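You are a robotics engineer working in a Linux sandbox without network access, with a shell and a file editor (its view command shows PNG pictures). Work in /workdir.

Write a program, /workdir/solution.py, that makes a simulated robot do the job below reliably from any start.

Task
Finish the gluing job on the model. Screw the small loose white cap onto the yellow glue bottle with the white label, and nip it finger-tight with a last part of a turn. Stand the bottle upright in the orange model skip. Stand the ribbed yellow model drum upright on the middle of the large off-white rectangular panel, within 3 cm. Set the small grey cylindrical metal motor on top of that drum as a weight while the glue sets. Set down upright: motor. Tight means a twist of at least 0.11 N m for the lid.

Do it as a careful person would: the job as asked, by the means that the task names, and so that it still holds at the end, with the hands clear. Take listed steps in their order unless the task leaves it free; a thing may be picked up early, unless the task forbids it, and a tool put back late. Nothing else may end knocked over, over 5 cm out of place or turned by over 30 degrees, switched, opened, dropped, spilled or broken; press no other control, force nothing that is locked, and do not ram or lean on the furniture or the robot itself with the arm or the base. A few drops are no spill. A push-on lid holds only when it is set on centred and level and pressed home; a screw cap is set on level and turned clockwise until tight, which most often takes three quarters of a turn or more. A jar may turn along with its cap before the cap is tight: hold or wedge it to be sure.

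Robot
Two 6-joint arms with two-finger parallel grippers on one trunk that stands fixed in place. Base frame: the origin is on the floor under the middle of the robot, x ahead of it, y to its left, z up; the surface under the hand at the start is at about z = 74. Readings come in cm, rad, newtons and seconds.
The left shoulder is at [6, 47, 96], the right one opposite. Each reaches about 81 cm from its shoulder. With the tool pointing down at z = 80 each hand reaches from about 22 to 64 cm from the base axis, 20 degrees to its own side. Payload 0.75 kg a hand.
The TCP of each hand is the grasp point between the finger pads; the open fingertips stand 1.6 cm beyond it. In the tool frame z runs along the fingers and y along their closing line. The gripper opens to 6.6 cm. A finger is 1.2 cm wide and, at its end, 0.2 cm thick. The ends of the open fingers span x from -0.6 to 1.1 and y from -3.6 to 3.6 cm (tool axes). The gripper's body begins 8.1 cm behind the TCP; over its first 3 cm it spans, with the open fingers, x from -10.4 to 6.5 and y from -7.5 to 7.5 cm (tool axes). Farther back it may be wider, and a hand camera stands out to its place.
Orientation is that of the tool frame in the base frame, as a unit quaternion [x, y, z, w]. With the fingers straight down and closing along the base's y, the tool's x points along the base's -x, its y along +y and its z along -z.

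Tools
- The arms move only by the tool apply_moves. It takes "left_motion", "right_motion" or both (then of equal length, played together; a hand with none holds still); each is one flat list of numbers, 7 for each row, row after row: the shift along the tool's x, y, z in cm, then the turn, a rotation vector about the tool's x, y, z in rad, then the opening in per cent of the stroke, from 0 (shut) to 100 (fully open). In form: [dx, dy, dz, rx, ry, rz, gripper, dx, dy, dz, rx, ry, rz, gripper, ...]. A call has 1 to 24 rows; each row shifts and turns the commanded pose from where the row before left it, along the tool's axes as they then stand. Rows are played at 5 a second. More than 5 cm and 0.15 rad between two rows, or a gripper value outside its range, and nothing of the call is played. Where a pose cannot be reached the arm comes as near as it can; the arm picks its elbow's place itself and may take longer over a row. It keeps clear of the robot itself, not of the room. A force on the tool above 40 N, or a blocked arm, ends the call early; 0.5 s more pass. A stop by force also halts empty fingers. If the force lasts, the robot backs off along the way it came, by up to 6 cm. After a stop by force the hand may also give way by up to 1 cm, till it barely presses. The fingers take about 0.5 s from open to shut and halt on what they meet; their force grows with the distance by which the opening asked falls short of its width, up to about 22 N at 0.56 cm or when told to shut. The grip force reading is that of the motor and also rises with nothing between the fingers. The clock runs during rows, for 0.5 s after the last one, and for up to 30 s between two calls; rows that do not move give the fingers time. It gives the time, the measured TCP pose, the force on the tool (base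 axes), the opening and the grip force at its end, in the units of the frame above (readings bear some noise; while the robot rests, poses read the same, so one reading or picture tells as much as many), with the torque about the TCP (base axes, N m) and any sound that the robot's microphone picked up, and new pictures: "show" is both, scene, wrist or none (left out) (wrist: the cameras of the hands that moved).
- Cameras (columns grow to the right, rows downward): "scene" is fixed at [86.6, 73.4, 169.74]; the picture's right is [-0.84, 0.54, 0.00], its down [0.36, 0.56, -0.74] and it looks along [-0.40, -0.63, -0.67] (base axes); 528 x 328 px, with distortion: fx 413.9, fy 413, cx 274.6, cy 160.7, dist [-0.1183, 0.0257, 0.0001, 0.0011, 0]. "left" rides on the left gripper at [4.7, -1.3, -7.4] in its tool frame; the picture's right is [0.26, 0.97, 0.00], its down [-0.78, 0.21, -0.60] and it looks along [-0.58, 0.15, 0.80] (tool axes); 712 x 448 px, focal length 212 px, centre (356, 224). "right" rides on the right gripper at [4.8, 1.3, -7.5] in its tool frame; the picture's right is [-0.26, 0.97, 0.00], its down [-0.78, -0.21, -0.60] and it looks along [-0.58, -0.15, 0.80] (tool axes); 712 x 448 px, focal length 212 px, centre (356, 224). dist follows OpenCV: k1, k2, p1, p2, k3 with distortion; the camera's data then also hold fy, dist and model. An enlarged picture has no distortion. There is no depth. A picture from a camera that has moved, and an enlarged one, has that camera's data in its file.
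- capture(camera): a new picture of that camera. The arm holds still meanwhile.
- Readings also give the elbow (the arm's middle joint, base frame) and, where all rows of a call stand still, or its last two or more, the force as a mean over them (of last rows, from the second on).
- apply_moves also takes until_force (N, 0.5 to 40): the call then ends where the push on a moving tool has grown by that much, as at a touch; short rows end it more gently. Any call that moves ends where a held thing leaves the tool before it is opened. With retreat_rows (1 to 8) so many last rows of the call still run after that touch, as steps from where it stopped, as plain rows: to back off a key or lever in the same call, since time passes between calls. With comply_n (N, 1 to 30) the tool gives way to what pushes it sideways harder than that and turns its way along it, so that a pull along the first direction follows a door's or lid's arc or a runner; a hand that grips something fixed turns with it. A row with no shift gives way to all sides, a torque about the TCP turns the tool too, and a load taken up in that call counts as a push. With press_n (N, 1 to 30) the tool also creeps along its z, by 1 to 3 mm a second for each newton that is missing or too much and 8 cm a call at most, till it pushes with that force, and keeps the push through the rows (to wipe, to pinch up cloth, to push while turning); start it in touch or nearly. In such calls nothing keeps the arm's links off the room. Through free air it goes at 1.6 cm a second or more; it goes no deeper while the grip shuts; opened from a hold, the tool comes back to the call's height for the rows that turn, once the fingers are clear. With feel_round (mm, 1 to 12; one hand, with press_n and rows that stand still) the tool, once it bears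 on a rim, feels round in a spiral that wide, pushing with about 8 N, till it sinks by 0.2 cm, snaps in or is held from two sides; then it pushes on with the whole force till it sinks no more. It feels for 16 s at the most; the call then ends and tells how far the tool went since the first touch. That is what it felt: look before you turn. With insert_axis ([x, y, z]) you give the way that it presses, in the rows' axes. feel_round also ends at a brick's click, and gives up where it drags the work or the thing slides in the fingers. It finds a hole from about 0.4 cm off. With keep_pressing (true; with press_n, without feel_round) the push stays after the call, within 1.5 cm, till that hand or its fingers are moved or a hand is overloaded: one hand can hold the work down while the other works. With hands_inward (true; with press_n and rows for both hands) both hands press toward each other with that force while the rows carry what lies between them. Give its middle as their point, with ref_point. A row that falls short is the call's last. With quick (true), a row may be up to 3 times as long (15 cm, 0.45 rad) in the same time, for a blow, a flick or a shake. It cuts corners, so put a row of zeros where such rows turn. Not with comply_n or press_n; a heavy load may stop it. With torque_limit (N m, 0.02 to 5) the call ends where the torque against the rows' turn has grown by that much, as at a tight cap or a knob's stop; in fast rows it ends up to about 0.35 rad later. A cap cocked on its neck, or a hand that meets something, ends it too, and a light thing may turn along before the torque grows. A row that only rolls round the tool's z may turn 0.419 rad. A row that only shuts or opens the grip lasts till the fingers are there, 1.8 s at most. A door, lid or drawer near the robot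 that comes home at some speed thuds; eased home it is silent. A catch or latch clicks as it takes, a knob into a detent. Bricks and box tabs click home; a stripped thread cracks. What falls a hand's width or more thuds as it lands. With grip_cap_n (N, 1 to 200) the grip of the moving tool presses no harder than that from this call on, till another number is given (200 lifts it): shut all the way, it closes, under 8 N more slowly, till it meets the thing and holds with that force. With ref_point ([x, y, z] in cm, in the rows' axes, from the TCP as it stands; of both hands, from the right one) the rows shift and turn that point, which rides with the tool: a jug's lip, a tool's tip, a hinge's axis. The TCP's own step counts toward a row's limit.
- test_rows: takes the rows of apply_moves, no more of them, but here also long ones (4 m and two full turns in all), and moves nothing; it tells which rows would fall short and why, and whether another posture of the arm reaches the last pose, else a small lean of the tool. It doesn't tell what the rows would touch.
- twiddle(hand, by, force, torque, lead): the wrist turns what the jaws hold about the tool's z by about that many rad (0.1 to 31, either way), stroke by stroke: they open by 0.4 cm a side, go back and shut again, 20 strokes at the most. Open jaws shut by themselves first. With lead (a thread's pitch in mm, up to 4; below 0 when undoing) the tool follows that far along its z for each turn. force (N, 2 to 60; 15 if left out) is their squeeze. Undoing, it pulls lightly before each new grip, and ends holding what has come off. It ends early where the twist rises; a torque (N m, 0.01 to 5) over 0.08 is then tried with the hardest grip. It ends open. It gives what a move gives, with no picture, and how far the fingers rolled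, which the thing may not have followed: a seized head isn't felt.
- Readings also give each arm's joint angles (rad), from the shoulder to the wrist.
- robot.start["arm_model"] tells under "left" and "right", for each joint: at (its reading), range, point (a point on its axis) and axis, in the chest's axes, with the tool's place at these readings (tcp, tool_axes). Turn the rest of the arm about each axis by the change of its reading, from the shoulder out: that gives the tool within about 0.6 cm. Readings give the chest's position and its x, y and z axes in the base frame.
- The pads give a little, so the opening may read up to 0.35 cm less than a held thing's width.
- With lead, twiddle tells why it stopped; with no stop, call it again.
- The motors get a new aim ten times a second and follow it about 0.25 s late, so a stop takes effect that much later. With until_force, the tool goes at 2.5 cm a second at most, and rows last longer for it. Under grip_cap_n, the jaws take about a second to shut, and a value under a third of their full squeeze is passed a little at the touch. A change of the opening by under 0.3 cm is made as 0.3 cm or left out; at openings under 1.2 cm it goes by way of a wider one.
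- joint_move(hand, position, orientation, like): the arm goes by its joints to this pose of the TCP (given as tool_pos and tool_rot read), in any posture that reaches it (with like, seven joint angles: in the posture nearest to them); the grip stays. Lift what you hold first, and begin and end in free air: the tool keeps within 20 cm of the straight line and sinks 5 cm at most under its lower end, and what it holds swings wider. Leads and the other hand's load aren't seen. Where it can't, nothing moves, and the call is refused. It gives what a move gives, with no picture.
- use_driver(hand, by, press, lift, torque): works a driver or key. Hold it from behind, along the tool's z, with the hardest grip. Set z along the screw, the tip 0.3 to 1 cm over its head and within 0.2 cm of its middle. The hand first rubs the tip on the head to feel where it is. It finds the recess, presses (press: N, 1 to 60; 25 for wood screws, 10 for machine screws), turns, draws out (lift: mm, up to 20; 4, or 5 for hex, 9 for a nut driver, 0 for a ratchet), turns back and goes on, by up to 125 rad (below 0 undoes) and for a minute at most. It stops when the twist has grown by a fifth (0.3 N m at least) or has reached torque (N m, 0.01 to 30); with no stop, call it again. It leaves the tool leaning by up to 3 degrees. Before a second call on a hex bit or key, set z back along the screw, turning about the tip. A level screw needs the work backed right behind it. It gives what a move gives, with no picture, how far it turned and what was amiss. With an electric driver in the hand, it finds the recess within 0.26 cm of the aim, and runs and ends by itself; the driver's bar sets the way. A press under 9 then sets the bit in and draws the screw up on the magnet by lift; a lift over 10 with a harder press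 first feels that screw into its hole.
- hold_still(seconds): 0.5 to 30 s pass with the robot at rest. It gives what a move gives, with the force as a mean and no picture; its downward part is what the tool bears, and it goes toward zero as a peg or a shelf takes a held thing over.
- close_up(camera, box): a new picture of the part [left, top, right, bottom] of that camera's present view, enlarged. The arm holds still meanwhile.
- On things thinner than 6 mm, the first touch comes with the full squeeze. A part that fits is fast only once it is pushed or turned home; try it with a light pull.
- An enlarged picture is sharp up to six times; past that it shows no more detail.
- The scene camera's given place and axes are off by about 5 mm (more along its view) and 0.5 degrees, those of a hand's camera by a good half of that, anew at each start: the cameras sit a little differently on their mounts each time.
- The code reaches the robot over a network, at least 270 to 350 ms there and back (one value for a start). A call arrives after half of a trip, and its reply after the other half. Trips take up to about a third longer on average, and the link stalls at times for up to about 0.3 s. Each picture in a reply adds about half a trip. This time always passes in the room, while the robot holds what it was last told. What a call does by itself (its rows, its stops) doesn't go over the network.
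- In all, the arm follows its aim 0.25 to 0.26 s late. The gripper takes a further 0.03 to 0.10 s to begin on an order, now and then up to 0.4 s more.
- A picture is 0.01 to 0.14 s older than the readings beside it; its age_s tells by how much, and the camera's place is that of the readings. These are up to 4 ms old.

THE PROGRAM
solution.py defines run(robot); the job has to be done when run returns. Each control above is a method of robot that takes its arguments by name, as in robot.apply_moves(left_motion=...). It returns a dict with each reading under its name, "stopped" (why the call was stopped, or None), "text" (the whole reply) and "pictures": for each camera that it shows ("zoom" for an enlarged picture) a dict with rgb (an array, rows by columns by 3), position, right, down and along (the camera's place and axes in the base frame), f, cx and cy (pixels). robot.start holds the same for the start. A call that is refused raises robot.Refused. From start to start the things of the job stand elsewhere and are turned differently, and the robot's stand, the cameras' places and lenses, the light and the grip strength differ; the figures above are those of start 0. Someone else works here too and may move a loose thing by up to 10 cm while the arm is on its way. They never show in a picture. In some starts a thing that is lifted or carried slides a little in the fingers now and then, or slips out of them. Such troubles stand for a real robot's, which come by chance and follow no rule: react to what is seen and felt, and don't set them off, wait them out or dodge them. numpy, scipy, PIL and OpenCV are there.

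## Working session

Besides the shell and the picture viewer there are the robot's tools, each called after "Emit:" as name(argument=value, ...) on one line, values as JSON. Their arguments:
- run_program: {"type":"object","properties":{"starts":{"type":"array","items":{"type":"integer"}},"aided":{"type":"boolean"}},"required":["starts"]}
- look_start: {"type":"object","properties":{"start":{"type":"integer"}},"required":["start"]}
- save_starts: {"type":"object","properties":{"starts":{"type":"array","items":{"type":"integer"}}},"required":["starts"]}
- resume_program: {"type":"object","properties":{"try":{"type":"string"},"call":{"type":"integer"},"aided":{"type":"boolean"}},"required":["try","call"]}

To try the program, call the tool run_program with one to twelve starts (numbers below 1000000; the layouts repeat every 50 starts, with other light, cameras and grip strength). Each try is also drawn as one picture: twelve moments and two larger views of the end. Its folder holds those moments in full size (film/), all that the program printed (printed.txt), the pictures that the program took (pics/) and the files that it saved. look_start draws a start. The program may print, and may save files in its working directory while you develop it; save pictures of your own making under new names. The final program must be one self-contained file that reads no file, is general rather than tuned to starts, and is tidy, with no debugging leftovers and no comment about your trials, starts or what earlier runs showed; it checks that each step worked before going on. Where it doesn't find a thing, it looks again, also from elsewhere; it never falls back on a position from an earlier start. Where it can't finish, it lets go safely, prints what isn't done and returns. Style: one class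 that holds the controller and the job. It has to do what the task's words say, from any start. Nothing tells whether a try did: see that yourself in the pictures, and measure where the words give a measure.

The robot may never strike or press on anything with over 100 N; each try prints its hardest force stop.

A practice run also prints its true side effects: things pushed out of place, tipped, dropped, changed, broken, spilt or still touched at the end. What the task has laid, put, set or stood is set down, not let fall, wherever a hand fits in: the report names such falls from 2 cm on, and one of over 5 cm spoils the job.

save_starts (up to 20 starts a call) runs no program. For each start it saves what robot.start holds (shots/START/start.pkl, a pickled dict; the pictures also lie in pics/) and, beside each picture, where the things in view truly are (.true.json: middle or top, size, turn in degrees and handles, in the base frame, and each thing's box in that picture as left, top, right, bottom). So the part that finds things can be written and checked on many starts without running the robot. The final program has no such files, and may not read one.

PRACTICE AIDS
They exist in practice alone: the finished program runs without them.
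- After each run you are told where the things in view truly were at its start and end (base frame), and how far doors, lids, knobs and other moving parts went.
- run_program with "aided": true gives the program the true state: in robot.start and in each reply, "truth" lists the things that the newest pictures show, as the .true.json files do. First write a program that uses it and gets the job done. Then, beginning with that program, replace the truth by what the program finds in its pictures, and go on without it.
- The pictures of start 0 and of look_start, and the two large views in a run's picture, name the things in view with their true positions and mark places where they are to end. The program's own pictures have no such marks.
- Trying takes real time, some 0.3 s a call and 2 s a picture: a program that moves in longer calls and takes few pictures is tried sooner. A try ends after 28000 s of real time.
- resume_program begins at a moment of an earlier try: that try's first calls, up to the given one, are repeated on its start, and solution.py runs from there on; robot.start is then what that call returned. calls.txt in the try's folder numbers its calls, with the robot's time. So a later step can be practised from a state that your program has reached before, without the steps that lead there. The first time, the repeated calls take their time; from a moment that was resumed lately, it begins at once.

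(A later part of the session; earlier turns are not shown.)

View /workdir/v/m.png

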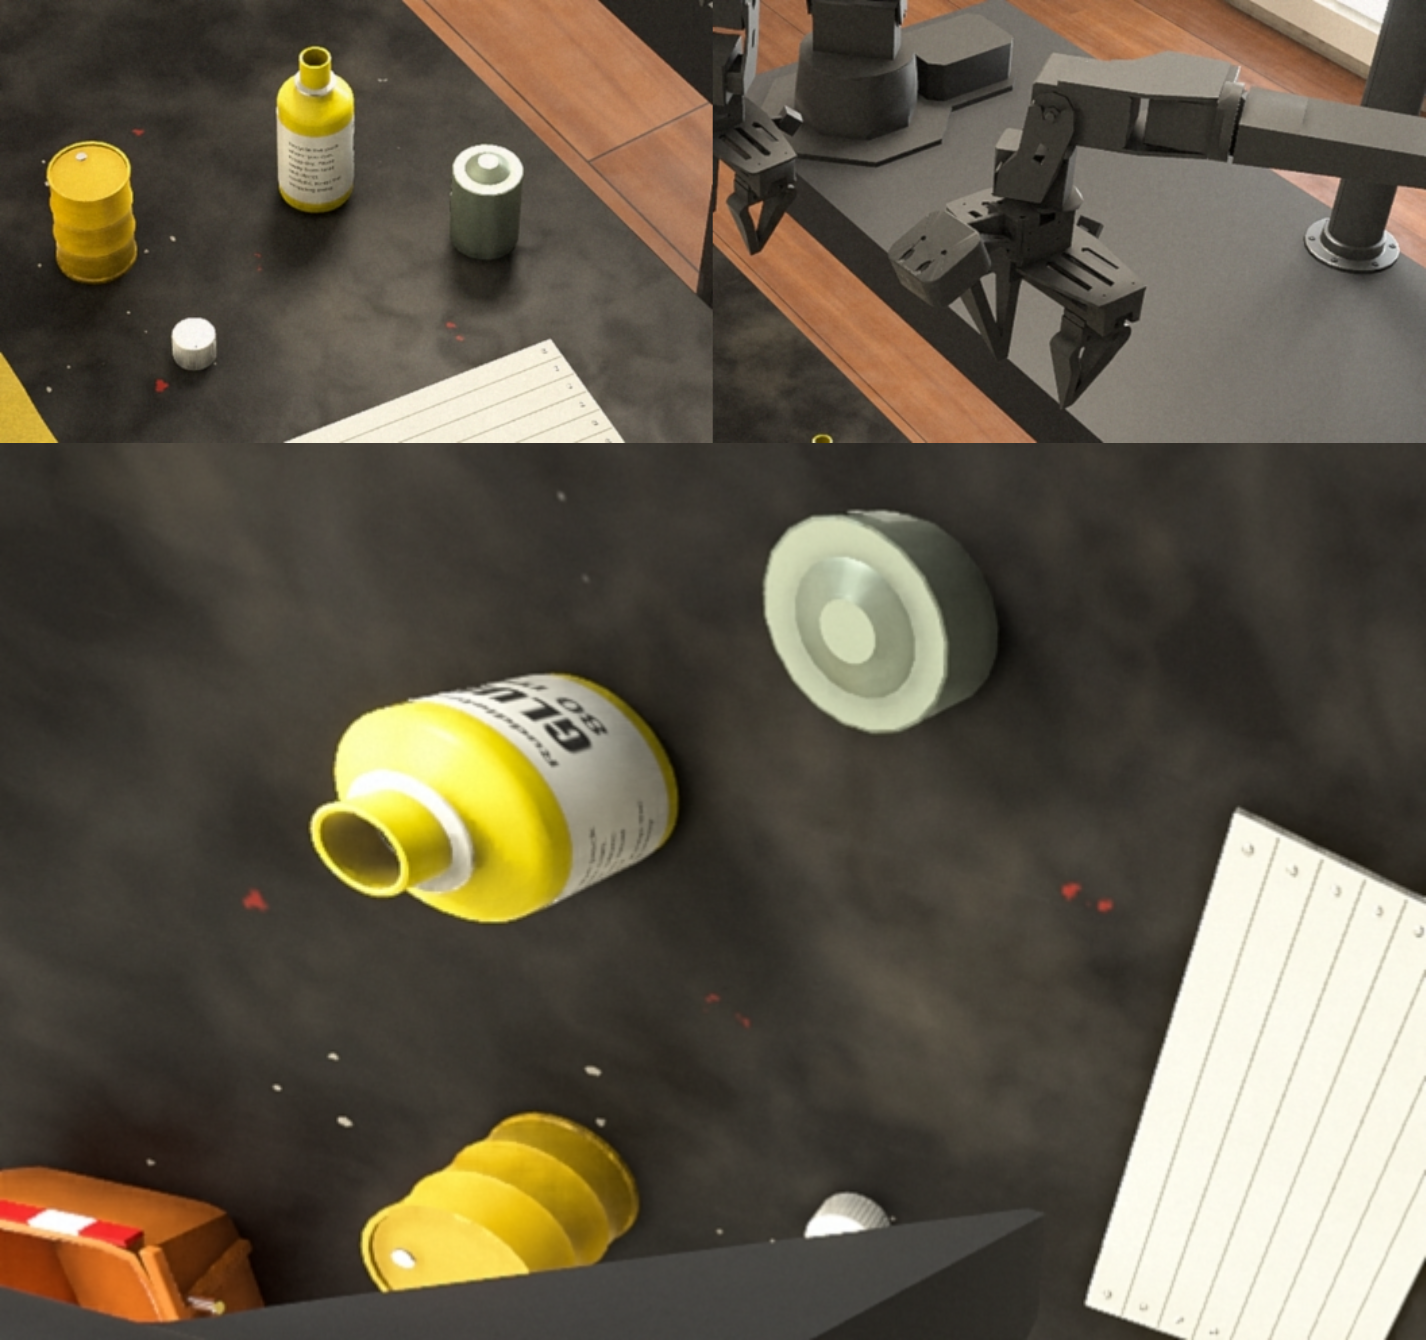

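```bash
cd /workdir; cat > devlib.py <<'E'
import pickle, numpy as np, math
from scipy.spatial.transform import Rotation as Rot
np.set_printoptions(precision=2,suppress=True,linewidth=200)
SH={'left':np.array([6,47,96.]),'right':np.array([6,-47,96.])}
def tool_R(heading, lean, roll=0.0):
    """fingers lean by `lean` from straight down toward `heading`; roll about z"""
    D=np.diag([-1.,1,-1])
    return Rot.from_euler('z',heading).as_matrix()@Rot.from_euler('y',-lean).as_matrix()@D@Rot.from_euler('z',roll).as_matrix()
def heading(h,p): return math.atan2(p[1]-SH[h][1],p[0]-SH[h][0])
class Dev:
    def __init__(s,robot):
        s.r=robot; s.last=robot.start; s.log=[]; s.g={'left':100,'right':100}; s.truth={}
        s.note(robot.start,'start')
    def note(s,r,tag):
        if 'left_tool_pos' in r: s.last=r
        for t in r.get('truth',[]) or []: s.truth[t['name']]=t
        s.log.append((tag,r,{k:v for k,v in s.last.items() if k not in('pictures','truth','text')}))
        return r
    def pose(s,h):
        return np.array(s.last[h+'_tool_pos']),Rot.from_quat(s.last[h+'_tool_rot']).as_matrix()
    def rows(s,h,p,R,step=3.0,astep=0.12,frm=None,n=None):
        p0,R0=frm or s.pose(h)
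        rv=Rot.from_matrix(R0.T@R).as_rotvec()
        n=n or max(1,int(math.ceil(max(np.linalg.norm(p-p0)/step,np.linalg.norm(rv)/astep))))
        out=[]
        for i in range(n):
            Ri=R0@Rot.from_rotvec(rv*i/n).as_matrix()
            out.append(list(Ri.T@(p-p0)/n)+list(rv/n)+[s.g[h]])
        return out
    def play(s,h,rows,tag='move',**k):
        for i in range(0,len(rows),24):
            r=s.r.apply_moves(**{h+'_motion':[float(x) for row in rows[i:i+24] for x in row]},**k)
            s.note(r,tag)
            if r['stopped']: print('STOP',r['stopped']); break
        return r
    def go(s,h,p,R,step=3.0,**k):
        return s.play(h,s.rows(h,np.array(p,float),R,step),**k)
    def err(s,h,p,R):
        p0,R0=s.pose(h); return np.array(p)-p0, np.degrees(Rot.from_matrix(R@R0.T).as_rotvec())
    def grip(s,h,g,**k):
        s.g[h]=g; return s.play(h,[[0]*6+[g]],**k)
    def cap(s,c,tag='cap'): return s.note(s.r.capture(camera=c),tag)
    def zoom(s,c,box,tag='zoom'): return s.note(s.r.close_up(camera=c,box=[int(b) for b in box]),tag+':'+c)
    def save(s,n='log.pkl'): pickle.dump(s.log,open(n,'wb'))
E
cat > solution.py <<'E'
import sys; sys.path.insert(0,'/workdir')
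from devlib import *
def run(robot):
    d=Dev(robot)
    h='left'
    p=np.array([38,8,92.]); R=tool_R(heading(h,p),0)
    for i in range(4):
        d.go(h,p,R); print('err',*d.err(h,p,R), d.last['left_contact_force'])
    for i in range(3):
        d.play(h,[[0]*6+[100]]); print('still',d.pose(h)[0])
    for ax in range(3):
        for sg in (1,-1,-1,1):
            p0,R0=d.pose(h); o=[]
            for i in range(6):
                row=[0]*6+[100]; row[ax]=0.15*sg
                d.play(h,[row]); o.append((R0.T@(d.pose(h)[0]-p0))[ax])
            print(ax,sg,np.array(o),R0.T@(d.pose(h)[0]-p0),d.last['left_contact_force'])
    for ax in range(3):
        for sg in (1,-1,-1,1):
            p0,R0=d.pose(h); o=[]
            for i in range(4):
                row=[0]*6+[100]; row[3+ax]=np.radians(1)*sg
                d.play(h,[row]); o.append(np.degrees(Rot.from_matrix(R0.T@d.pose(h)[1]).as_rotvec())[ax])
            print(ax,sg,np.array(o),R0.T@(d.pose(h)[0]-p0))
    print(d.last['text'])
    d.save()
E
```

```text
(no output)
```

Emit:
run_program(starts=[0])

```text
start 0: the program ran to its end; ended at 134 s after 127 calls; force stops 0; side effects: none; picture: runs/004_start0/film.png
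truly, at the start (base frame, cm): glue bottle middle [37.6, -4.4, 78.9], turned -98.0 degrees; model skip middle [58.0, -19.5, 76.3], turned 0.0 degrees; yellow model drum middle [49.9, -6.7, 77.1], turned -100.0 degrees; spare floor panel middle [42.2, 15.5, 74.4], turned -7.0 degrees; drive motor middle [31.9, 3.3, 76.8], turned -26.0 degrees; lid middle [49.0, 2.0, 74.8], turned -90.0 degrees; model timber middle [66.0, -27.5, 74.7], turned -104.0 degrees; model timber middle [63.5, -33.8, 74.7], turned -85.0 degrees; cup of nuts middle [70.5, -18.5, 77.0], turned -90.0 degrees; yellow duster middle [67.3, -4.4, 74.0], its own corners [[57.3, 6.0, 74.1], [56.7, -13.8, 74.1], [76.6, -14.4, 74.2], [77.2, 5.3, 74.1]], 100% lying open; model timber middle [65.0, -36.0, 74.7], turned -86.0 degrees; spare wheel middle [57.0, -44.5, 75.1], turned -90.0 degrees
truly, at the end (base frame, cm): glue bottle middle [37.6, -4.4, 78.9], turned -98.0 degrees; model skip middle [58.0, -19.5, 76.3], turned 0.0 degrees; yellow model drum middle [49.9, -6.7, 77.1], turned -100.0 degrees; spare floor panel middle [42.2, 15.5, 74.4], turned -7.0 degrees; drive motor middle [31.9, 3.3, 76.8], turned -26.0 degrees; lid middle [49.0, 2.0, 74.8], turned -90.0 degrees; paint brush middle [66.4, 9.1, 74.5], turned 5.0 degrees; yellow duster middle [67.3, -4.4, 74.0], its own corners [[57.3, 6.0, 74.1], [56.7, -13.8, 74.1], [76.6, -14.4, 74.2], [77.2, 5.3, 74.1]], 100% lying open; paint stirrer middle [69.1, 13.4, 74.4], turned -10.0 degrees; model timber middle [66.0, -27.5, 74.7], turned -104.0 degrees; model timber middle [63.5, -33.8, 74.7], turned -85.0 degrees; cup of nuts middle [70.5, -18.5, 77.0], turned -90.0 degrees; model timber middle [65.0, -36.0, 74.7], turned -86.0 degrees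; spare wheel middle [57.0, -44.5, 75.1], turned -90.0 degrees; mixing cup middle [77.0, 23.0, 77.0], turned -90.0 degrees; paint pot middle [79.5, 14.0, 76.3], turned -90.0 degrees
.12  0.04  0.01] [0.05 0.1  0.04] [-8.0, 9.6, 0.3]
err [-0.12  0.06  0.01] [0.05 0.1  0.04] [-4.8, 6.1, 1.1]
still [38.13  7.92 91.97]
still [38.13  7.93 91.95]
still [38.12  7.93 91.94]
0 1 [0.04 0.24 0.37 0.62 0.68 0.93] [0.93 0.01 1.48] [14.0, -16.7, -0.5]
0 -1 [ 0.   -0.2  -0.27 -0.49 -0.62 -0.84] [-0.84  0.   -1.37] [-11.7, 13.5, -3.6]
0 -1 [-0.09 -0.31 -0.46 -0.58 -0.74 -0.84] [-0.84 -0.   -0.23] [-12.8, 15.3, -2.4]
0 1 [-0.01  0.11  0.19  0.46  0.55  0.74] [ 0.74 -0.01  1.28] [11.3, -15.2, 1.6]
1 1 [0.   0.04 0.28 0.43 0.55 0.73] [0.06 0.73 0.  ] [7.1, -10.3, 0.4]
1 -1 [ 0.01  0.01 -0.05 -0.24 -0.4  -0.54] [ 0.04 -0.54 -0.09] [10.3, -11.5, 1.1]
1 -1 [-0.18 -0.35 -0.5  -0.64 -0.72 -0.9 ] [ 0.   -0.9  -0.07] [8.0, -10.1, 0.2]
1 1 [-0.01 -0.01  0.04  0.2   0.35  0.51] [-0.02  0.51 -0.06] [4.1, -6.3, -1.5]
2 1 [-0.    0.09  0.1   0.16  0.33  0.34] [-0.15  0.08  0.34] [3.8, -5.2, 1.8]
2 -1 [ 0.01  0.01 -0.03 -0.06 -0.08 -0.12] [ 0.31  0.06 -0.12] [-2.9, 2.3, -5.0]
2 -1 [-0.22 -0.28 -0.31 -0.4  -0.6  -0.71] [ 0.   -0.01 -0.71] [-3.3, 4.8, -6.4]
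2 1 [-0.03 -0.05 -0.04 -0.05 -0.03  0.08] [-0.29 -0.    0.08] [7.7, -10.0, 2.2]
0 1 [0.56 1.54 2.71 3.69] [ 0.07 -0.08  0.04]
0 -1 [-0.51 -1.59 -2.46 -3.48] [0.   0.27 0.07]
0 -1 [-1.02 -2.1  -2.97 -4.  ] [-0.01 -0.01  0.02]
0 1 [0.51 1.32 2.45 3.58] [ 0.11 -0.26 -0.08]
1 1 [0.31 0.77 1.8  2.93] [-0.02  0.04 -0.76]
1 -1 [-0.46 -0.57 -0.87 -1.85] [-0.13  0.01  1.7 ]
1 -1 [-1.02 -2.05 -2.92 -3.89] [-0.    0.02 -0.03]
1 1 [0.46 0.82 0.92 1.84] [-0.05  0.03 -1.64]
2 1 [0.92 1.64 3.07 3.74] [ 0.   -0.02 -0.01]
2 -1 [-0.15 -1.33 -2.46 -3.08] [-0.16  0.03  0.05]
2 -1 [-1.28 -2.05 -3.43 -4.16] [0.06 0.02 0.03]
2 1 [0.36 0.98 2.36 3.13] [0.01 0.01 0.06]
time_s: 133.7
left_tool_pos: [38.14, 7.88, 91.89]
left_tool_rot: [0.425, 0.905, 0.0, 0.003]
left_contact_force: [-2.3, 3.0, 0.8]
left_wrist_torque: [-0.26, -0.06, 0.06]
left_grip_width: 6.6
left_grip_force: 0.1
left_joint angles: [0.883, 0.571, 0.0, 1.208, -0.002, 1.36, 0.005]
left_elbow: [19.51, 30.6, 118.0]
right_tool_pos: [38.06, -17.2, 98.94]
right_tool_rot: [-0.002, 1.0, -0.007, -0.003]
right_contact_force: [-0.2, -0.1, 0.1]
right_wrist_torque: [0.02, 0.02, -0.03]
right_grip_width: 6.6
right_grip_force: 0.0
right_joint angles: [0.75, 0.293, 0.0, 1.415, -0.003, 1.449, 0.747]
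right_elbow: [16.51, -37.19, 123.0]
left joints allow a turn about the tool's z of: [2.967, -2.967]
chest position: [0.0, -0.0, 95.99]
chest axes: [[1.0, 0.0, 0.0], [0.0, 1.0, 0.0], [0.0, 0.0, 1.0]]
```

```bash
cd /workdir; cat >> devlib.py <<'E'

class Kin:
    def __init__(s,m,chest):
        k=[0,1,3,4,5,6]
        s.at=np.array(m['at'])[k]; s.pt=np.array(m['point'])[k]+chest; s.ax=np.array(m['axis'])[k]
        s.ax/=np.linalg.norm(s.ax,axis=1)[:,None]
        s.rng=np.array(m['range'])[k]; s.tcp=np.array(m['tcp'])+chest
        s.R0=Rot.from_matrix(np.array(m['tool_axes']).T).as_matrix()
    def fk(s,q,jac=False):
        R=np.eye(3);t=np.zeros(3);P=[];A=[]
        for i in range(6):
            P.append(R@s.pt[i]+t);A.append(R@s.ax[i])
            Ri=Rot.from_rotvec(s.ax[i]*(q[i]-s.at[i])).as_matrix()
            t=R@(s.pt[i]-Ri@s.pt[i])+t;R=R@Ri
        p=R@s.tcp+t
        if not jac: return p,R@s.R0
        P=np.array(P);A=np.array(A)
        return p,R@s.R0,np.vstack([np.cross(A,p-P).T,A.T])
    def ik(s,p,R,q):
        q=np.array(q,float)
        for i in range(50):
            p0,R0,J=s.fk(q,True)
            e=np.r_[p-p0,Rot.from_matrix(R@R0.T).as_rotvec()]
            if np.abs(e).max()<1e-6: break
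            dq=np.linalg.solve(J.T@J+1e-6*np.eye(6),J.T@e)
            q+=dq/max(1,np.abs(dq).max()/0.3)
        return q
def q6(r,h): return np.array(r[h+'_joint angles'])[[0,1,3,4,5,6]]
def apply_rows(pose,rows):
    p,R=pose
    for r in rows:
        p=p+R@np.array(r[:3]);R=R@Rot.from_rotvec(r[3:6]).as_matrix()
    return p,R
E
cat > solution.py <<'E'
import sys; sys.path.insert(0,'/workdir')
from devlib import *
def run(robot):
    d=Dev(robot)
    rec=[]
    rng=np.random.default_rng(0)
    for h in ['left','right']:
        sg=1 if h=='left' else -1
        K=Kin(robot.start['arm_model'][h],np.array(robot.start['chest position']))
        cmd=d.pose(h); qc=K.ik(*cmd,q6(d.last,h))
        def goq(q,tag):
            nonlocal cmd,qc
            t=K.fk(q); rows=d.rows(h,*t,frm=cmd); d.play(h,rows); cmd=apply_rows(cmd,rows)
            qm=q6(d.last,h); qp=K.ik(*d.pose(h),qm)
            rec.append((h,tag,qc.copy(),q.copy(),qm,qp,d.last[h+'_contact_force'],d.last[h+'_wrist_torque'])); qc=q.copy()
        for p,lean in [([36,10*sg,95],0),([50,10*sg,93],0.6),([30,25*sg,92],0),([38,15*sg,93],1.0)]:
            p=np.array(p,float)
            q=K.ik(p,tool_R(heading(h,p),lean),qc)
            goq(q,'big')
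            for k in (1,-1,1):
                for j in range(5):
                    goq(qc+k*0.012*np.array([1,1,-1,1,1,1]),'small')
            d.note(robot.hold_still(seconds=5),'still'); goq(qc,'still')
        p=np.array([25,35*sg,100.]);goq(K.ik(p,tool_R(heading(h,p),0),qc),'big')
    pickle.dump(rec,open('rec.pkl','wb'))
E
```

```text
(no output)
```

Emit:
run_program(starts=[0,1], aided=true)

```text
start 0: the program ran to its end; ended at 207 s after 146 calls; force stops 0; side effects: none; picture: runs/005_start0/film.png
truly, at the start (base frame, cm): glue bottle middle [37.6, -4.4, 78.9], turned -98.0 degrees; model skip middle [58.0, -19.5, 76.3], turned 0.0 degrees; yellow model drum middle [49.9, -6.7, 77.1], turned -100.0 degrees; spare floor panel middle [42.2, 15.5, 74.4], turned -7.0 degrees; drive motor middle [31.9, 3.3, 76.8], turned -26.0 degrees; lid middle [49.0, 2.0, 74.8], turned -90.0 degrees; model timber middle [66.0, -27.5, 74.7], turned -104.0 degrees; model timber middle [63.5, -33.8, 74.7], turned -85.0 degrees; cup of nuts middle [70.5, -18.5, 77.0], turned -90.0 degrees; yellow duster middle [67.3, -4.4, 74.0], its own corners [[57.3, 6.0, 74.1], [56.7, -13.8, 74.1], [76.6, -14.4, 74.2], [77.2, 5.3, 74.1]], 100% lying open; model timber middle [65.0, -36.0, 74.7], turned -86.0 degrees; spare wheel middle [57.0, -44.5, 75.1], turned -90.0 degrees
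truly, at the end (base frame, cm): glue bottle middle [37.6, -4.4, 78.9], turned -98.0 degrees; model skip middle [58.0, -19.5, 76.3], turned 0.0 degrees; yellow model drum middle [49.9, -6.7, 77.1], turned -100.0 degrees; spare floor panel middle [42.2, 15.5, 74.4], turned -7.0 degrees; drive motor middle [31.9, 3.3, 76.8], turned -26.0 degrees; near cab door middle [27.5, -74.5, 89.9], turned to 0.0 degrees (shut 0.0, open 80.0); spare wheel middle [57.0, -44.5, 75.1], turned -90.0 degrees; loading ramp middle [57.0, 47.7, 74.6], turned -90.0 degrees; far cab door middle [44.9, -74.5, 89.9], turned to 0.0 degrees (shut 0.0, open 80.0)
truly, parts that move: near cab door turns from 0 (shut) to 80 (open) degrees: 0 at the start, 0 to 0 on the way, 0 at the end; far cab door turns from 0 (shut) to 80 (open) degrees: 0 at the start, 0 to 0 on the way, 0 at the end

start 1: the program ran to its end; ended at 219 s after 146 calls; force stops 0; side effects: none; picture: runs/005_start1/film.png
truly, at the start (base frame, cm): glue bottle middle [40.7, -6.3, 78.9], turned -88.0 degrees; model skip middle [58.0, -19.5, 76.3], turned 0.0 degrees; yellow model drum middle [29.2, -15.1, 77.1], turned 136.0 degrees; spare floor panel middle [39.3, 16.4, 74.4], turned -36.0 degrees; drive motor middle [47.0, -7.2, 76.8], turned -50.0 degrees; lid middle [49.0, 2.0, 74.8], turned -90.0 degrees; stray screw middle [53.0, 15.5, 74.2], turned -35.0 degrees; spare wheel middle [57.0, -44.5, 75.1], turned -90.0 degrees; model timber middle [63.5, -33.8, 74.7], turned -85.0 degrees; model timber middle [66.0, -27.5, 74.7], turned -104.0 degrees; model timber middle [65.0, -36.0, 74.7], turned -86.0 degrees; cup of nuts middle [70.5, -18.5, 77.0], turned -90.0 degrees; paint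 brush middle [66.4, 9.1, 74.5], turned 5.0 degrees; green battery middle [58.0, -55.0, 75.0], turned -86.0 degrees
truly, at the end (base frame, cm): glue bottle middle [40.7, -6.3, 78.9], turned -88.0 degrees; model skip middle [58.0, -19.5, 76.3], turned 0.0 degrees; yellow model drum middle [29.2, -15.1, 77.1], turned 136.0 degrees; spare floor panel middle [39.3, 16.4, 74.4], turned -36.0 degrees; drive motor middle [47.0, -7.2, 76.8], turned -50.0 degrees; near cab door middle [27.5, -74.5, 89.9], turned to 0.0 degrees (shut 0.0, open 80.0); spare wheel middle [57.0, -44.5, 75.1], turned -90.0 degrees; loading ramp middle [57.0, 47.7, 74.6], turned -90.0 degrees
truly, parts that move: near cab door turns from 0 (shut) to 80 (open) degrees: 0 at the start, 0 to 0 on the way, 0 at the end
```

```bash
cd /workdir; python3 - <<'E'
import pickle,numpy as np
np.set_printoptions(precision=0,suppress=True,linewidth=200)
rec=pickle.load(open('runs/005_start0/rec.pkl','rb'))
for h,tag,q0,q,qm,qp,F,T in rec[:36]:
    print(h[0],tag[:3],np.sign(q-q0).astype(int),np.round((q-qm)*1000).astype(int),np.round((qp-qm)*1000).astype(int),F)
for run in ['0','1']:
  rec=pickle.load(open(f'runs/005_start{run}/rec.pkl','rb'))
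  for hh in ['left','right']:
    r=[x for x in rec if x[0]==hh]
    for b in range(4):
        blk=r[b*17:(b+1)*17]
        e=np.array([(x[3]-x[4])*1000 for x in blk])
        plus=(e[3:6].mean(0)+e[13:16].mean(0))/2; minus=e[8:11].mean(0)
        print(run,hh,b,np.round(blk[0][3],2).tolist(),'band',np.round((plus-minus)/2),'bias',np.round((plus+minus)/2),'big',np.round(e[0]*np.sign(blk[0][3]-blk[0][2])))
E
```

```text
l big [ 1  1 -1  1 -1 -1] [  2  14 -11  -2  -1  -3] [ 1  1 -1  0  2 -1] [-10.2, 12.8, -1.6]
l sma [ 1  1 -1  1  1  1] [ 5 10 -5  3 -1  6] [ 1  1 -2  0  2  1] [-10.6, 13.6, -2.5]
l sma [ 1  1 -1  1  1  1] [ 6 12 -9  0  4  9] [0 0 0 1 0 0] [-10.4, 14.3, -3.5]
l sma [ 1  1 -1  1  1  1] [ 3 12 -7  5  4 -2] [ 0  1 -1  0  3  0] [-9.2, 12.0, -2.2]
l sma [ 1  1 -1  1  1  1] [ 4 10 -5  1  0  3] [-1 -1  0  0 -1  0] [-8.0, 12.5, -1.6]
l sma [ 1  1 -1  1  1  1] [ 2 11 -8  6  5  3] [-1 -1  0  1  1  1] [-10.6, 15.2, -2.6]
l sma [-1 -1  1 -1 -1 -1] [-3 -1  6  1 -7 -5] [ 0  0  0 -1  1 -1] [0.3, -0.2, 2.6]
l sma [-1 -1  1 -1 -1 -1] [ -3 -14   9  -1  -9  -7] [ 0 -1  0  0  0 -1] [7.9, -12.1, 2.3]
l sma [-1 -1  1 -1 -1 -1] [ -1 -26  10  -7  -8  -5] [-1 -1  0  0  0  1] [10.7, -15.5, 0.5]
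l sma [-1 -1  1 -1 -1 -1] [  0 -31  10  -7 -10   1] [ 0 -1  1  2 -1  0] [12.9, -16.9, 0.9]
l sma [-1 -1  1 -1 -1 -1] [  0 -26   5  -9  -5  -1] [ 1  1 -2  0  2  1] [12.3, -16.7, 0.7]
l sma [ 1  1 -1  1  1  1] [  5 -14  -2  -2  -3   4] [ 0 -1  1 -2  0  0] [-1.4, 0.8, -4.5]
l sma [ 1  1 -1  1  1  1] [ 5  0 -5  1  0  7] [0 0 1 0 2 1] [-8.2, 11.4, -4.3]
l sma [ 1  1 -1  1  1  1] [ 4 12 -7  1  0  2] [-1  1 -1 -1 -1  1] [-10.1, 14.8, -3.3]
l sma [ 1  1 -1  1  1  1] [ 3  8 -5  6  2  0] [-1 -2  1  1 -1 -1] [-9.8, 15.5, -3.5]
l sma [ 1  1 -1  1  1  1] [  4  13 -12   1   7   7] [-1 -1  1 -1  0  3] [-8.1, 13.2, -2.3]
l sti [0 0 0 0 0 0] [ 4 11 -8  1  7  5] [ 1 -1  1  1  0 -1] [-4.8, 8.1, -0.6]
l big [-1 -1  1 -1 -1 -1] [ -3 -11   5  -3 -13   2] [ 1 -1  1 -1 -2  1] [8.3, -7.3, 0.7]
l sma [ 1  1 -1  1  1  1] [ 6  1 -3 -5 -3  7] [ 0 -1  1  3  2 -1] [-9.8, 9.6, -1.5]
l sma [ 1  1 -1  1  1  1] [ 4  8 -7  0 -1  3] [ 1  0 -1  0  2  2] [-12.5, 11.2, -0.8]
l sma [ 1  1 -1  1  1  1] [  4  10 -12  -1   5   5] [ 1 -1  1 -1 -1  1] [-12.2, 11.5, -0.8]
l sma [ 1  1 -1  1  1  1] [ 3  8 -6 -3 -2  6] [-1 -2  1 -1 -1 -1] [-11.6, 11.9, -0.2]
l sma [ 1  1 -1  1  1  1] [ 2  9 -6  4 -4  4] [-1 -1  1  3 -2 -1] [-11.8, 11.5, -1.4]
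l sma [-1 -1  1 -1 -1 -1] [ -2  -4   8 -10  -5   4] [-1 -1  1  0  2  0] [4.9, -6.1, 3.1]
l sma [-1 -1  1 -1 -1 -1] [ -2 -16   6 -11  -9   1] [ 0 -1  2  1 -1 -3] [6.8, -6.9, 0.1]
l sma [-1 -1  1 -1 -1 -1] [ -1 -28   6 -13  -7   3] [ 0 -1  1 -1 -1  1] [13.7, -12.7, -2.2]
l sma [-1 -1  1 -1 -1 -1] [ -5 -30   4   0  -6  -9] [ 1  0  0 -1  2  1] [15.1, -12.9, -1.7]
l sma [-1 -1  1 -1 -1 -1] [ -1 -31   9 -12 -11   9] [ 1 -1  2 -2 -1  3] [13.3, -11.6, -3.5]
l sma [ 1  1 -1  1  1  1] [  2 -18  -3   0   1   0] [ 0  1 -1  0  1  0] [8.9, -6.1, -1.0]
l sma [ 1  1 -1  1  1  1] [  4  -6 -10  -2   2   5] [ 0 -1  0  1  1  0] [-6.1, 7.3, -4.4]
l sma [ 1  1 -1  1  1  1] [  4   6 -12  -4   2   8] [ 1 -1 -1 -1  2  1] [-10.2, 9.6, -2.4]
l sma [ 1  1 -1  1  1  1] [  2  11 -10   1   2   4] [ 0 -1  1  1 -1 -2] [-12.6, 11.7, -1.2]
l sma [ 1  1 -1  1  1  1] [ 5  9 -8 -8 -2 15] [ 1  0 -2 -1  1  3] [-12.0, 12.1, -1.9]
l sti [0 0 0 0 0 0] [  3   6  -1 -10  -5  15] [ 0  0 -1  0  1  1] [-7.2, 8.6, -0.3]
l big [-1 -1  1 -1  1 -1] [ -2 -15   5  -9   7  -1] [ 0  0  0 -1 -1  1] [8.4, -9.4, -3.2]
l sma [ 1  1 -1  1  1  1] [ 4 -2 -9  0  9  6] [ 2 -1  0 -1  1  3] [-1.0, 2.4, -5.3]
0 left 0 [0.89, 0.44, 1.32, 0.0, 1.38, -0.0] band [ 2. 19. -8.  5.  5.  2.] bias [ 1. -8.  1. -2. -2.  1.] big [ 2. 14. 11. -2.  1.  3.]
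0 left 1 [0.7, 0.45, 1.5, -0.0, 0.6, -0.0] band [ 3. 19. -8.  3.  4.  3.] bias [  1. -10.  -1.  -5.  -4.   4.] big [ 3. 11.  5.  3. 13. -2.]
0 left 2 [0.74, 0.0, 2.05, 0.0, 1.09, -0.0] band [ 3. 16. -8.  4.  5.  3.] bias [ 1. -2. -1. -4.  1.  3.] big [ 2. 15.  5.  9.  7.  1.]
0 left 3 [0.79, 0.06, 2.32, 0.0, -0.24, -0.0] band [ 4. 16. -7. -0.  5.  5.] bias [-2. -2. -2. -8. -1.  4.] big [  1. -17.   7. -32.  15.  32.]
0 right 0 [0.89, 0.44, 1.32, 0.0, 1.38, -0.0] band [ 2. 19. -9.  3.  4.  4.] bias [ 1. -5. -2.  2.  3. -2.] big [ 4. 12.  6. -2.  3.  1.]
0 right 1 [0.7, 0.45, 1.5, 0.0, 0.6, -0.0] band [ 3. 20. -8.  5.  4.  2.] bias [ 1. -6. -4. -9.  2.  4.] big [ 1. 11.  6.  5.  6. -2.]
0 right 2 [0.74, 0.0, 2.05, 0.0, 1.09, -0.0] band [ 2. 17. -8.  5.  5.  1.] bias [ 1.  2. -6. -4. 10.  3.] big [-4. 16.  1. 10. 14. -8.]
0 right 3 [0.79, 0.06, 2.32, -0.0, -0.24, -0.0] band [ 4. 17. -9.  9.  6. -5.] bias [ -2.  -3.  -4. -13.   8.   8.] big [  6. -17.   4.  13.   3. -10.]
1 left 0 [0.89, 0.44, 1.32, -0.0, 1.38, -0.0] band [ 2. 20. -9.  5.  6.  2.] bias [-0. -6. -2. -0.  1.  0.] big [ 1. 10. 12. -3.  8.  4.]
1 left 1 [0.7, 0.45, 1.5, 0.0, 0.6, -0.0] band [  2.  19. -10.   5.   6.   2.] bias [-0. -7. -2. -8. -3.  3.] big [ 4.  6. -4.  5.  3. -1.]
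1 left 2 [0.74, 0.0, 2.05, -0.0, 1.09, -0.0] band [ 3. 16. -9.  4.  6.  2.] bias [-1.  2. -2. -6.  1.  2.] big [ 6. 18. 10. 10. 10.  1.]
1 left 3 [0.78, 0.06, 2.32, -0.0, -0.24, 0.0] band [ 4. 15. -7. 10.  3. -6.] bias [-4. -0. -3. -5.  1.  1.] big [  4. -14.   6.   4.   9.   3.]
1 right 0 [0.89, 0.44, 1.32, 0.0, 1.38, -0.0] band [  2.  20. -11.   4.   5.   2.] bias [ -2. -12.   3.  10.  -2.  -2.] big [ 1.  6.  6. -5.  3.  8.]
1 right 1 [0.7, 0.45, 1.5, 0.0, 0.6, -0.0] band [ 2. 19. -5.  5.  2.  0.] bias [ 0. -8. -4.  3. -2.  0.] big [ 10.  10.   1. -10.  10.  11.]
1 right 2 [0.74, 0.0, 2.05, 0.0, 1.09, -0.0] band [ 2. 17. -9.  4.  5.  2.] bias [-2. -3. -1.  7.  1. -4.] big [ 9. 26. 11. -7. 11. 11.]
1 right 3 [0.78, 0.06, 2.32, -0.0, -0.24, 0.0] band [ 2. 15. -9.  1.  5.  3.] bias [ -0.  -3.  -4. -12.   1.  17.] big [ -1. -21.   9.  14.  23. -18.]
```

```bash
cd /workdir; cat >> devlib.py <<'E'

BAND=np.array([0.0025,0.018,0.008,0.004,0.005,0.003])
class Dev2(Dev):
    def __init__(s,robot,model=None):
        super().__init__(robot)
        m=model or robot.start['arm_model']
        s.K={h:Kin(m[h],np.array([0,0,96.])) for h in SH}
        s.s={h:np.zeros(6) for h in SH}
    def q(s,h): return s.K[h].ik(*s.pose(h),q6(s.last,h))
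    def path(s,h,p,R,step=2.5,astep=0.1,**k):
        K=s.K[h]; p=np.array(p,float)
        p0,R0=s.pose(h); q=s.q(h); q0=q.copy(); sl=s.s[h].copy()
        rv=Rot.from_matrix(R0.T@R).as_rotvec()
        n=max(1,int(math.ceil(max(np.linalg.norm(p-p0)/step,np.linalg.norm(rv)/astep))))
        cmd=K.fk(q+sl); rows=[]
        for i in range(1,n+1):
            qn=K.ik(p0+(p-p0)*i/n,R0@Rot.from_rotvec(rv*i/n).as_matrix(),q)
            dq=qn-q; w=np.clip(np.abs(dq)/0.002,0,1)
            sl=sl+(BAND*np.sign(dq)-sl)*w; q=qn
            t=K.fk(q+sl); rows+=s.rows(h,*t,frm=cmd,step=4.9,astep=0.149); cmd=t
        r=s.play(h,rows,**k)
        s.s[h]=np.clip(q+sl-s.q(h),-BAND,BAND) if not r['stopped'] else np.zeros(6)
        return r
    def goto(s,h,p,R,tol=0.12,n=3,**k):
        for i in range(n):
            r=s.path(h,p,R,**k); e=s.err(h,p,R)
            if r['stopped'] or (np.linalg.norm(e[0])<tol and np.linalg.norm(e[1])<0.7): break
        return i+1,e
E
cat > solution.py <<'E'
import sys; sys.path.insert(0,'/workdir')
from devlib import *
def project(c,P):
    d=np.array(P)-c['position']; x=d@c['right']/(d@c['along']); y=d@c['down']/(d@c['along'])
    if 'dist' in c:
        k=c['dist']; r=x*x+y*y; g=1+k[0]*r+k[1]*r*r; x*=g;y*=g
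    return np.array([c['f']*x+c['cx'],c['f']*y+c['cy']])
def run(robot):
    d=Dev2(robot)
    sc=robot.start['pictures']['scene']
    for h in SH:
        sg=1 if h=='left' else -1
        p=np.array([25,35*sg,103.]); print(d.goto(h,p,tool_R(heading(h,p),0),n=1))
    for P in [[35,-20,74],[35,0,74],[35,20,74],[55,-20,74],[55,0,74],[55,20,74]]:
        u=project(sc,P); u=np.clip(u,[88,55],[440,273]); d.zoom('scene',[u[0]-88,u[1]-55,u[0]+88,u[1]+55],'map')
    for h in SH:
        sg=1 if h=='left' else -1
        for p,lean,roll in [([36,10,98],0,0),([36,10,90],0,0),([36,10,90],0,1.2),([36,10,90],0,-1.2),([36,10,90],0,0),([45,20,90],0,0),([30,5,90],0,0),([50,0,90],0.5,0),([50,5,90],0.5,0.8),([42,0,91],0.5,0),([40,0,95],1.0,0),([40,0,97],1.35,0),([36,10,98],0,0)]:
            p=np.array(p,float)*[1,sg,1]
            print(h,p,lean,roll,*d.goto(h,p,tool_R(heading(h,p),lean,roll)))
            d.cap(h,'pose')
            u=project(sc,d.pose(h)[0]-5*d.pose(h)[1][:,2]); u=np.clip(u,[88,55],[440,273]); d.zoom('scene',[u[0]-88,u[1]-55,u[0]+88,u[1]+55],'hand')
        for g in (70,35,0,100):
            d.grip(h,g); d.cap(h,'grip')
        p=np.array([25,35*sg,103.]); d.goto(h,p,tool_R(heading(h,p),0),n=1)
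    d.save()
E
```

```text
(no output)
```

Emit:
run_program(starts=[3,6], aided=true)

```text
start 3: the program ran to its end; ended at 184 s after 144 calls; force stops 0; side effects: none; picture: runs/006_start3/film.png
truly, at the start (base frame, cm): glue bottle middle [39.7, -16.7, 78.9], turned -26.0 degrees; model skip middle [50.1, -16.8, 76.3], turned 12.0 degrees; yellow model drum middle [45.5, -28.3, 77.1], turned 31.0 degrees; spare floor panel middle [45.3, 24.5, 74.4], turned -180.0 degrees; drive motor middle [35.9, 10.4, 76.8], turned -97.0 degrees; lid middle [49.0, 2.0, 74.8], turned -90.0 degrees
truly, at the end (base frame, cm): glue bottle middle [39.7, -16.7, 78.9], turned -26.0 degrees; model skip middle [50.1, -16.8, 76.3], turned 12.0 degrees; yellow model drum middle [45.5, -28.3, 77.1], turned 31.0 degrees; spare floor panel middle [45.3, 24.5, 74.4], turned -180.0 degrees; drive motor middle [35.9, 10.4, 76.8], turned -97.0 degrees; stray screw middle [51.4, 34.3, 74.2], turned -111.0 degrees; near cab door middle [27.5, -74.5, 89.9], turned to 0.0 degrees (shut 0.0, open 80.0); spare wheel middle [57.0, -44.5, 75.1], turned -90.0 degrees; loading ramp middle [57.0, 47.7, 74.6], turned -90.0 degrees
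truly, parts that move: near cab door turns from 0 (shut) to 80 (open) degrees: 0 at the start, 0 to 0 on the way, 0 at the end
(1, (array([ 0.17, -0.11, -0.07]), array([ 0.87,  0.11, -0.23])))
(1, (array([ 0.16, -0.36, -0.12]), array([-0.28,  0.16,  0.01])))
left [36. 10. 98.] 0 0 3 (array([ 0.  ,  0.11, -0.06]), array([-0.05, -0.1 ,  0.22]))
left [36. 10. 90.] 0 0 3 (array([ 0.07, -0.06,  0.27]), array([-0.3 , -0.36,  0.22]))
left [36. 10. 90.] 0 1.2 3 (array([ 0.06, -0.02, -0.16]), array([-0.02,  0.26,  0.18]))
left [36. 10. 90.] 0 -1.2 3 (array([ 0.06, -0.04,  0.02]), array([-0.19, -0.26, -0.15]))
left [36. 10. 90.] 0 0 3 (array([-0.05, -0.04,  0.03]), array([-0.05,  0.15,  0.22]))
left [45. 20. 90.] 0 0 3 (array([ 0.03, -0.1 ,  0.3 ]), array([-0.1 , -0.33, -0.25]))
left [30.  5. 90.] 0 0 3 (array([ 0.17,  0.11, -0.01]), array([0.06, 0.1 , 0.26]))
left [50.  0. 90.] 0.5 0 3 (array([-0.03, -0.12,  0.21]), array([-0.08, -0.09, -0.05]))
left [50.  5. 90.] 0.5 0.8 2 (array([ 0.04, -0.06, -0.02]), array([-0.03,  0.13,  0.3 ]))
left [42.  0. 91.] 0.5 0 3 (array([-0.05,  0.04, -0.45]), array([0.22, 0.21, 0.31]))
left [40.  0. 95.] 1.0 0 2 (array([ 0.03, -0.05,  0.05]), array([ 0.22, -0.14, -0.04]))
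left [40.  0. 97.] 1.35 0 3 (array([-0.1 , -0.09,  0.12]), array([-0.09, -0.23, -0.49]))
left [36. 10. 98.] 0 0 1 (array([0.02, 0.06, 0.04]), array([0.3 , 0.36, 0.47]))
right [ 36. -10.  98.] 0 0 3 (array([0.13, 0.  , 0.26]), array([ 0.3 , -0.36, -0.22]))
right [ 36. -10.  90.] 0 0 3 (array([-0.09,  0.  ,  0.15]), array([0.  , 0.  , 0.04]))
right [ 36. -10.  90.] 0 1.2 2 (array([-0.07,  0.03,  0.05]), array([-0.1 ,  0.13,  0.63]))
right [ 36. -10.  90.] 0 -1.2 1 (array([-0.02, -0.03, -0.03]), array([-0.21, -0.14,  0.23]))
right [ 36. -10.  90.] 0 0 1 (array([-0.07, -0.04, -0.04]), array([ 0.  ,  0.26, -0.32]))
right [ 45. -20.  90.] 0 0 3 (array([-0.08,  0.13,  0.05]), array([ 0.22,  0.07, -0.11]))
right [30. -5. 90.] 0 0 3 (array([ 0.03, -0.21, -0.19]), array([-0.1 , -0.06, -0.16]))
right [50. -0. 90.] 0.5 0 3 (array([-0.08, -0.  ,  0.36]), array([0.13, 0.06, 0.09]))
right [50. -5. 90.] 0.5 0.8 2 (array([ 0.04, -0.03,  0.1 ]), array([-0.12, -0.22,  0.13]))
right [42. -0. 91.] 0.5 0 1 (array([-0.04, -0.03,  0.06]), array([0.47, 0.37, 0.26]))
right [40. -0. 95.] 1.0 0 3 (array([ 0.11, -0.12, -0.41]), array([-0.64,  0.11,  0.01]))
right [40. -0. 97.] 1.35 0 3 (array([-0.08,  0.02,  0.04]), array([-0.18,  0.08,  0.23]))
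right [ 36. -10.  98.] 0 0 1 (array([-0.01,  0.03, -0.11]), array([-0.15,  0.31,  0.29]))

start 6: the program ran to its end; ended at 183 s after 149 calls; force stops 0; side effects: none; picture: runs/006_start6/film.png
truly, at the start (base frame, cm): glue bottle middle [47.5, -5.7, 78.9], turned -99.0 degrees; model skip middle [58.0, -19.5, 76.3], turned 0.0 degrees; yellow model drum middle [32.1, -10.7, 77.1], turned 85.0 degrees; spare floor panel middle [35.2, 15.8, 74.4], turned -59.0 degrees; drive motor middle [40.4, -10.4, 76.8], turned -52.0 degrees; lid middle [49.0, 2.0, 74.8], turned -90.0 degrees; paint brush middle [66.4, 9.1, 74.5], turned 5.0 degrees; yellow duster middle [67.3, -4.4, 74.0], its own corners [[57.3, 6.0, 74.1], [56.7, -13.8, 74.1], [76.6, -14.4, 74.2], [77.2, 5.3, 74.1]], 100% lying open; paint stirrer middle [69.1, 13.4, 74.4], turned -10.0 degrees; spare wheel middle [57.0, -44.5, 75.1], turned -90.0 degrees
truly, at the end (base frame, cm): glue bottle middle [47.5, -5.7, 78.9], turned -99.0 degrees; model skip middle [58.0, -19.5, 76.3], turned 0.0 degrees; yellow model drum middle [32.1, -10.7, 77.1], turned 85.0 degrees; spare floor panel middle [35.2, 15.8, 74.4], turned -59.0 degrees; drive motor middle [40.4, -10.4, 76.8], turned -52.0 degrees; stray screw middle [51.4, 34.3, 74.2], turned -111.0 degrees; near cab door middle [27.5, -74.5, 89.9], turned to 0.0 degrees (shut 0.0, open 80.0); spare wheel middle [57.0, -44.5, 75.1], turned -90.0 degrees
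truly, parts that move: near cab door turns from 0 (shut) to 80 (open) degrees: 0 at the start, 0 to 0 on the way, 0 at the end
(1, (array([ 0.16,  0.08, -0.06]), array([ 1.01,  0.19, -0.12])))
(1, (array([-0.11, -0.08, -0.1 ]), array([0.01, 0.36, 0.01])))
left [36. 10. 98.] 0 0 3 (array([-0.03,  0.2 ,  0.05]), array([0.  , 0.  , 0.22]))
left [36. 10. 90.] 0 0 3 (array([ 0.02, -0.03,  0.12]), array([-0.31,  0.15, -0.14]))
left [36. 10. 90.] 0 1.2 3 (array([ 0.1 , -0.04,  0.03]), array([-0.08, -0.31,  0.28]))
left [36. 10. 90.] 0 -1.2 3 (array([0.08, 0.  , 0.28]), array([-0.29, -0.39, -0.15]))
left [36. 10. 90.] 0 0 3 (array([-0.06,  0.08, -0.15]), array([ 0.1 , -0.05,  0.07]))
left [45. 20. 90.] 0 0 2 (array([-0.03, -0.07,  0.03]), array([ 0.15, -0.29, -0.25]))
left [30.  5. 90.] 0 0 3 (array([0.03, 0.04, 0.17]), array([-0.21, -0.14,  0.  ]))
left [50.  0. 90.] 0.5 0 3 (array([0.06, 0.16, 0.03]), array([ 0.04, -0.02,  0.06]))
left [50.  5. 90.] 0.5 0.8 2 (array([ 0.02, -0.08,  0.08]), array([-0.11,  0.05,  0.3 ]))
left [42.  0. 91.] 0.5 0 3 (array([-0.05, -0.01, -0.4 ]), array([ 0.05,  0.11, -0.23]))
left [40.  0. 95.] 1.0 0 1 (array([-0.09,  0.01,  0.03]), array([-0.51,  0.01,  0.12]))
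left [40.  0. 97.] 1.35 0 2 (array([ 0.04, -0.03, -0.07]), array([ 0.15,  0.17, -0.11]))
left [36. 10. 98.] 0 0 2 (array([ 0.01, -0.07,  0.05]), array([-0.05, -0.1 ,  0.07]))
right [ 36. -10.  98.] 0 0 3 (array([ 0.01, -0.06,  0.19]), array([ 0.31, -0.11, -0.11]))
right [ 36. -10.  90.] 0 0 3 (array([0.11, 0.12, 0.18]), array([ 0.56, -0.11, -0.11]))
right [ 36. -10.  90.] 0 1.2 3 (array([0.03, 0.14, 0.06]), array([ 0.19, -0.26,  0.15]))
right [ 36. -10.  90.] 0 -1.2 3 (array([0.25, 0.12, 0.2 ]), array([ 0.64, -0.5 , -0.12]))
right [ 36. -10.  90.] 0 0 3 (array([0.14, 0.11, 0.2 ]), array([ 0.35, -0.21,  0.14]))
right [ 45. -20.  90.] 0 0 3 (array([-0.34, -0.05,  0.16]), array([0.12, 0.4 , 0.4 ]))
right [30. -5. 90.] 0 0 2 (array([ 0.  , -0.08,  0.05]), array([ 0.06, -0.1 , -0.32]))
right [50. -0. 90.] 0.5 0 3 (array([-0.05,  0.01,  0.3 ]), array([ 0.13, -0.22,  0.09]))
right [50. -5. 90.] 0.5 0.8 3 (array([-0.03, -0.05, -0.02]), array([-0.19, -0.07, -0.09]))
right [42. -0. 91.] 0.5 0 2 (array([ 0.08,  0.05, -0.05]), array([ 0.35,  0.37, -0.29]))
right [40. -0. 95.] 1.0 0 3 (array([-0.04,  0.05,  0.01]), array([-0.2 ,  0.27,  0.17]))
right [40. -0. 97.] 1.35 0 3 (array([-0.04, -0.03,  0.  ]), array([-0.03,  0.24, -0.05]))
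right [ 36. -10.  98.] 0 0 2 (array([-0.08,  0.03, -0.08]), array([ 0.2 , -0.16,  0.14]))
```

```bash
cd /workdir; python3 - <<'E'
import pickle,cv2,numpy as np
L=pickle.load(open('runs/006_start6/log.pkl','rb'))
ims=[r['pictures']['zoom']['rgb'][:,:,::-1] for t,r,l in L if t.startswith('hand')]
sel=[ims[i] for i in (1,2,3,10,11,14,15,16,24)]
cv2.imwrite('v/m.png',np.vstack([np.hstack(sel[i:i+3]) for i in range(0,9,3)]))
ims=[r['pictures']['left']['rgb'][:,:,::-1] for t,r,l in L if t in('pose','grip') and 'left' in r['pictures']]
sel=[ims[i] for i in (1,7,11,13,14,15)]
cv2.imwrite('v/m1.png',np.vstack([np.hstack(sel[i:i+2]) for i in range(0,6,2)]))
print([l['left_grip_width'] for t,r,l in L if t=='grip'])
E
```

```text
[4.59, 2.3, 0.0, 6.58, 6.58, 6.58, 6.58, 6.58]
```

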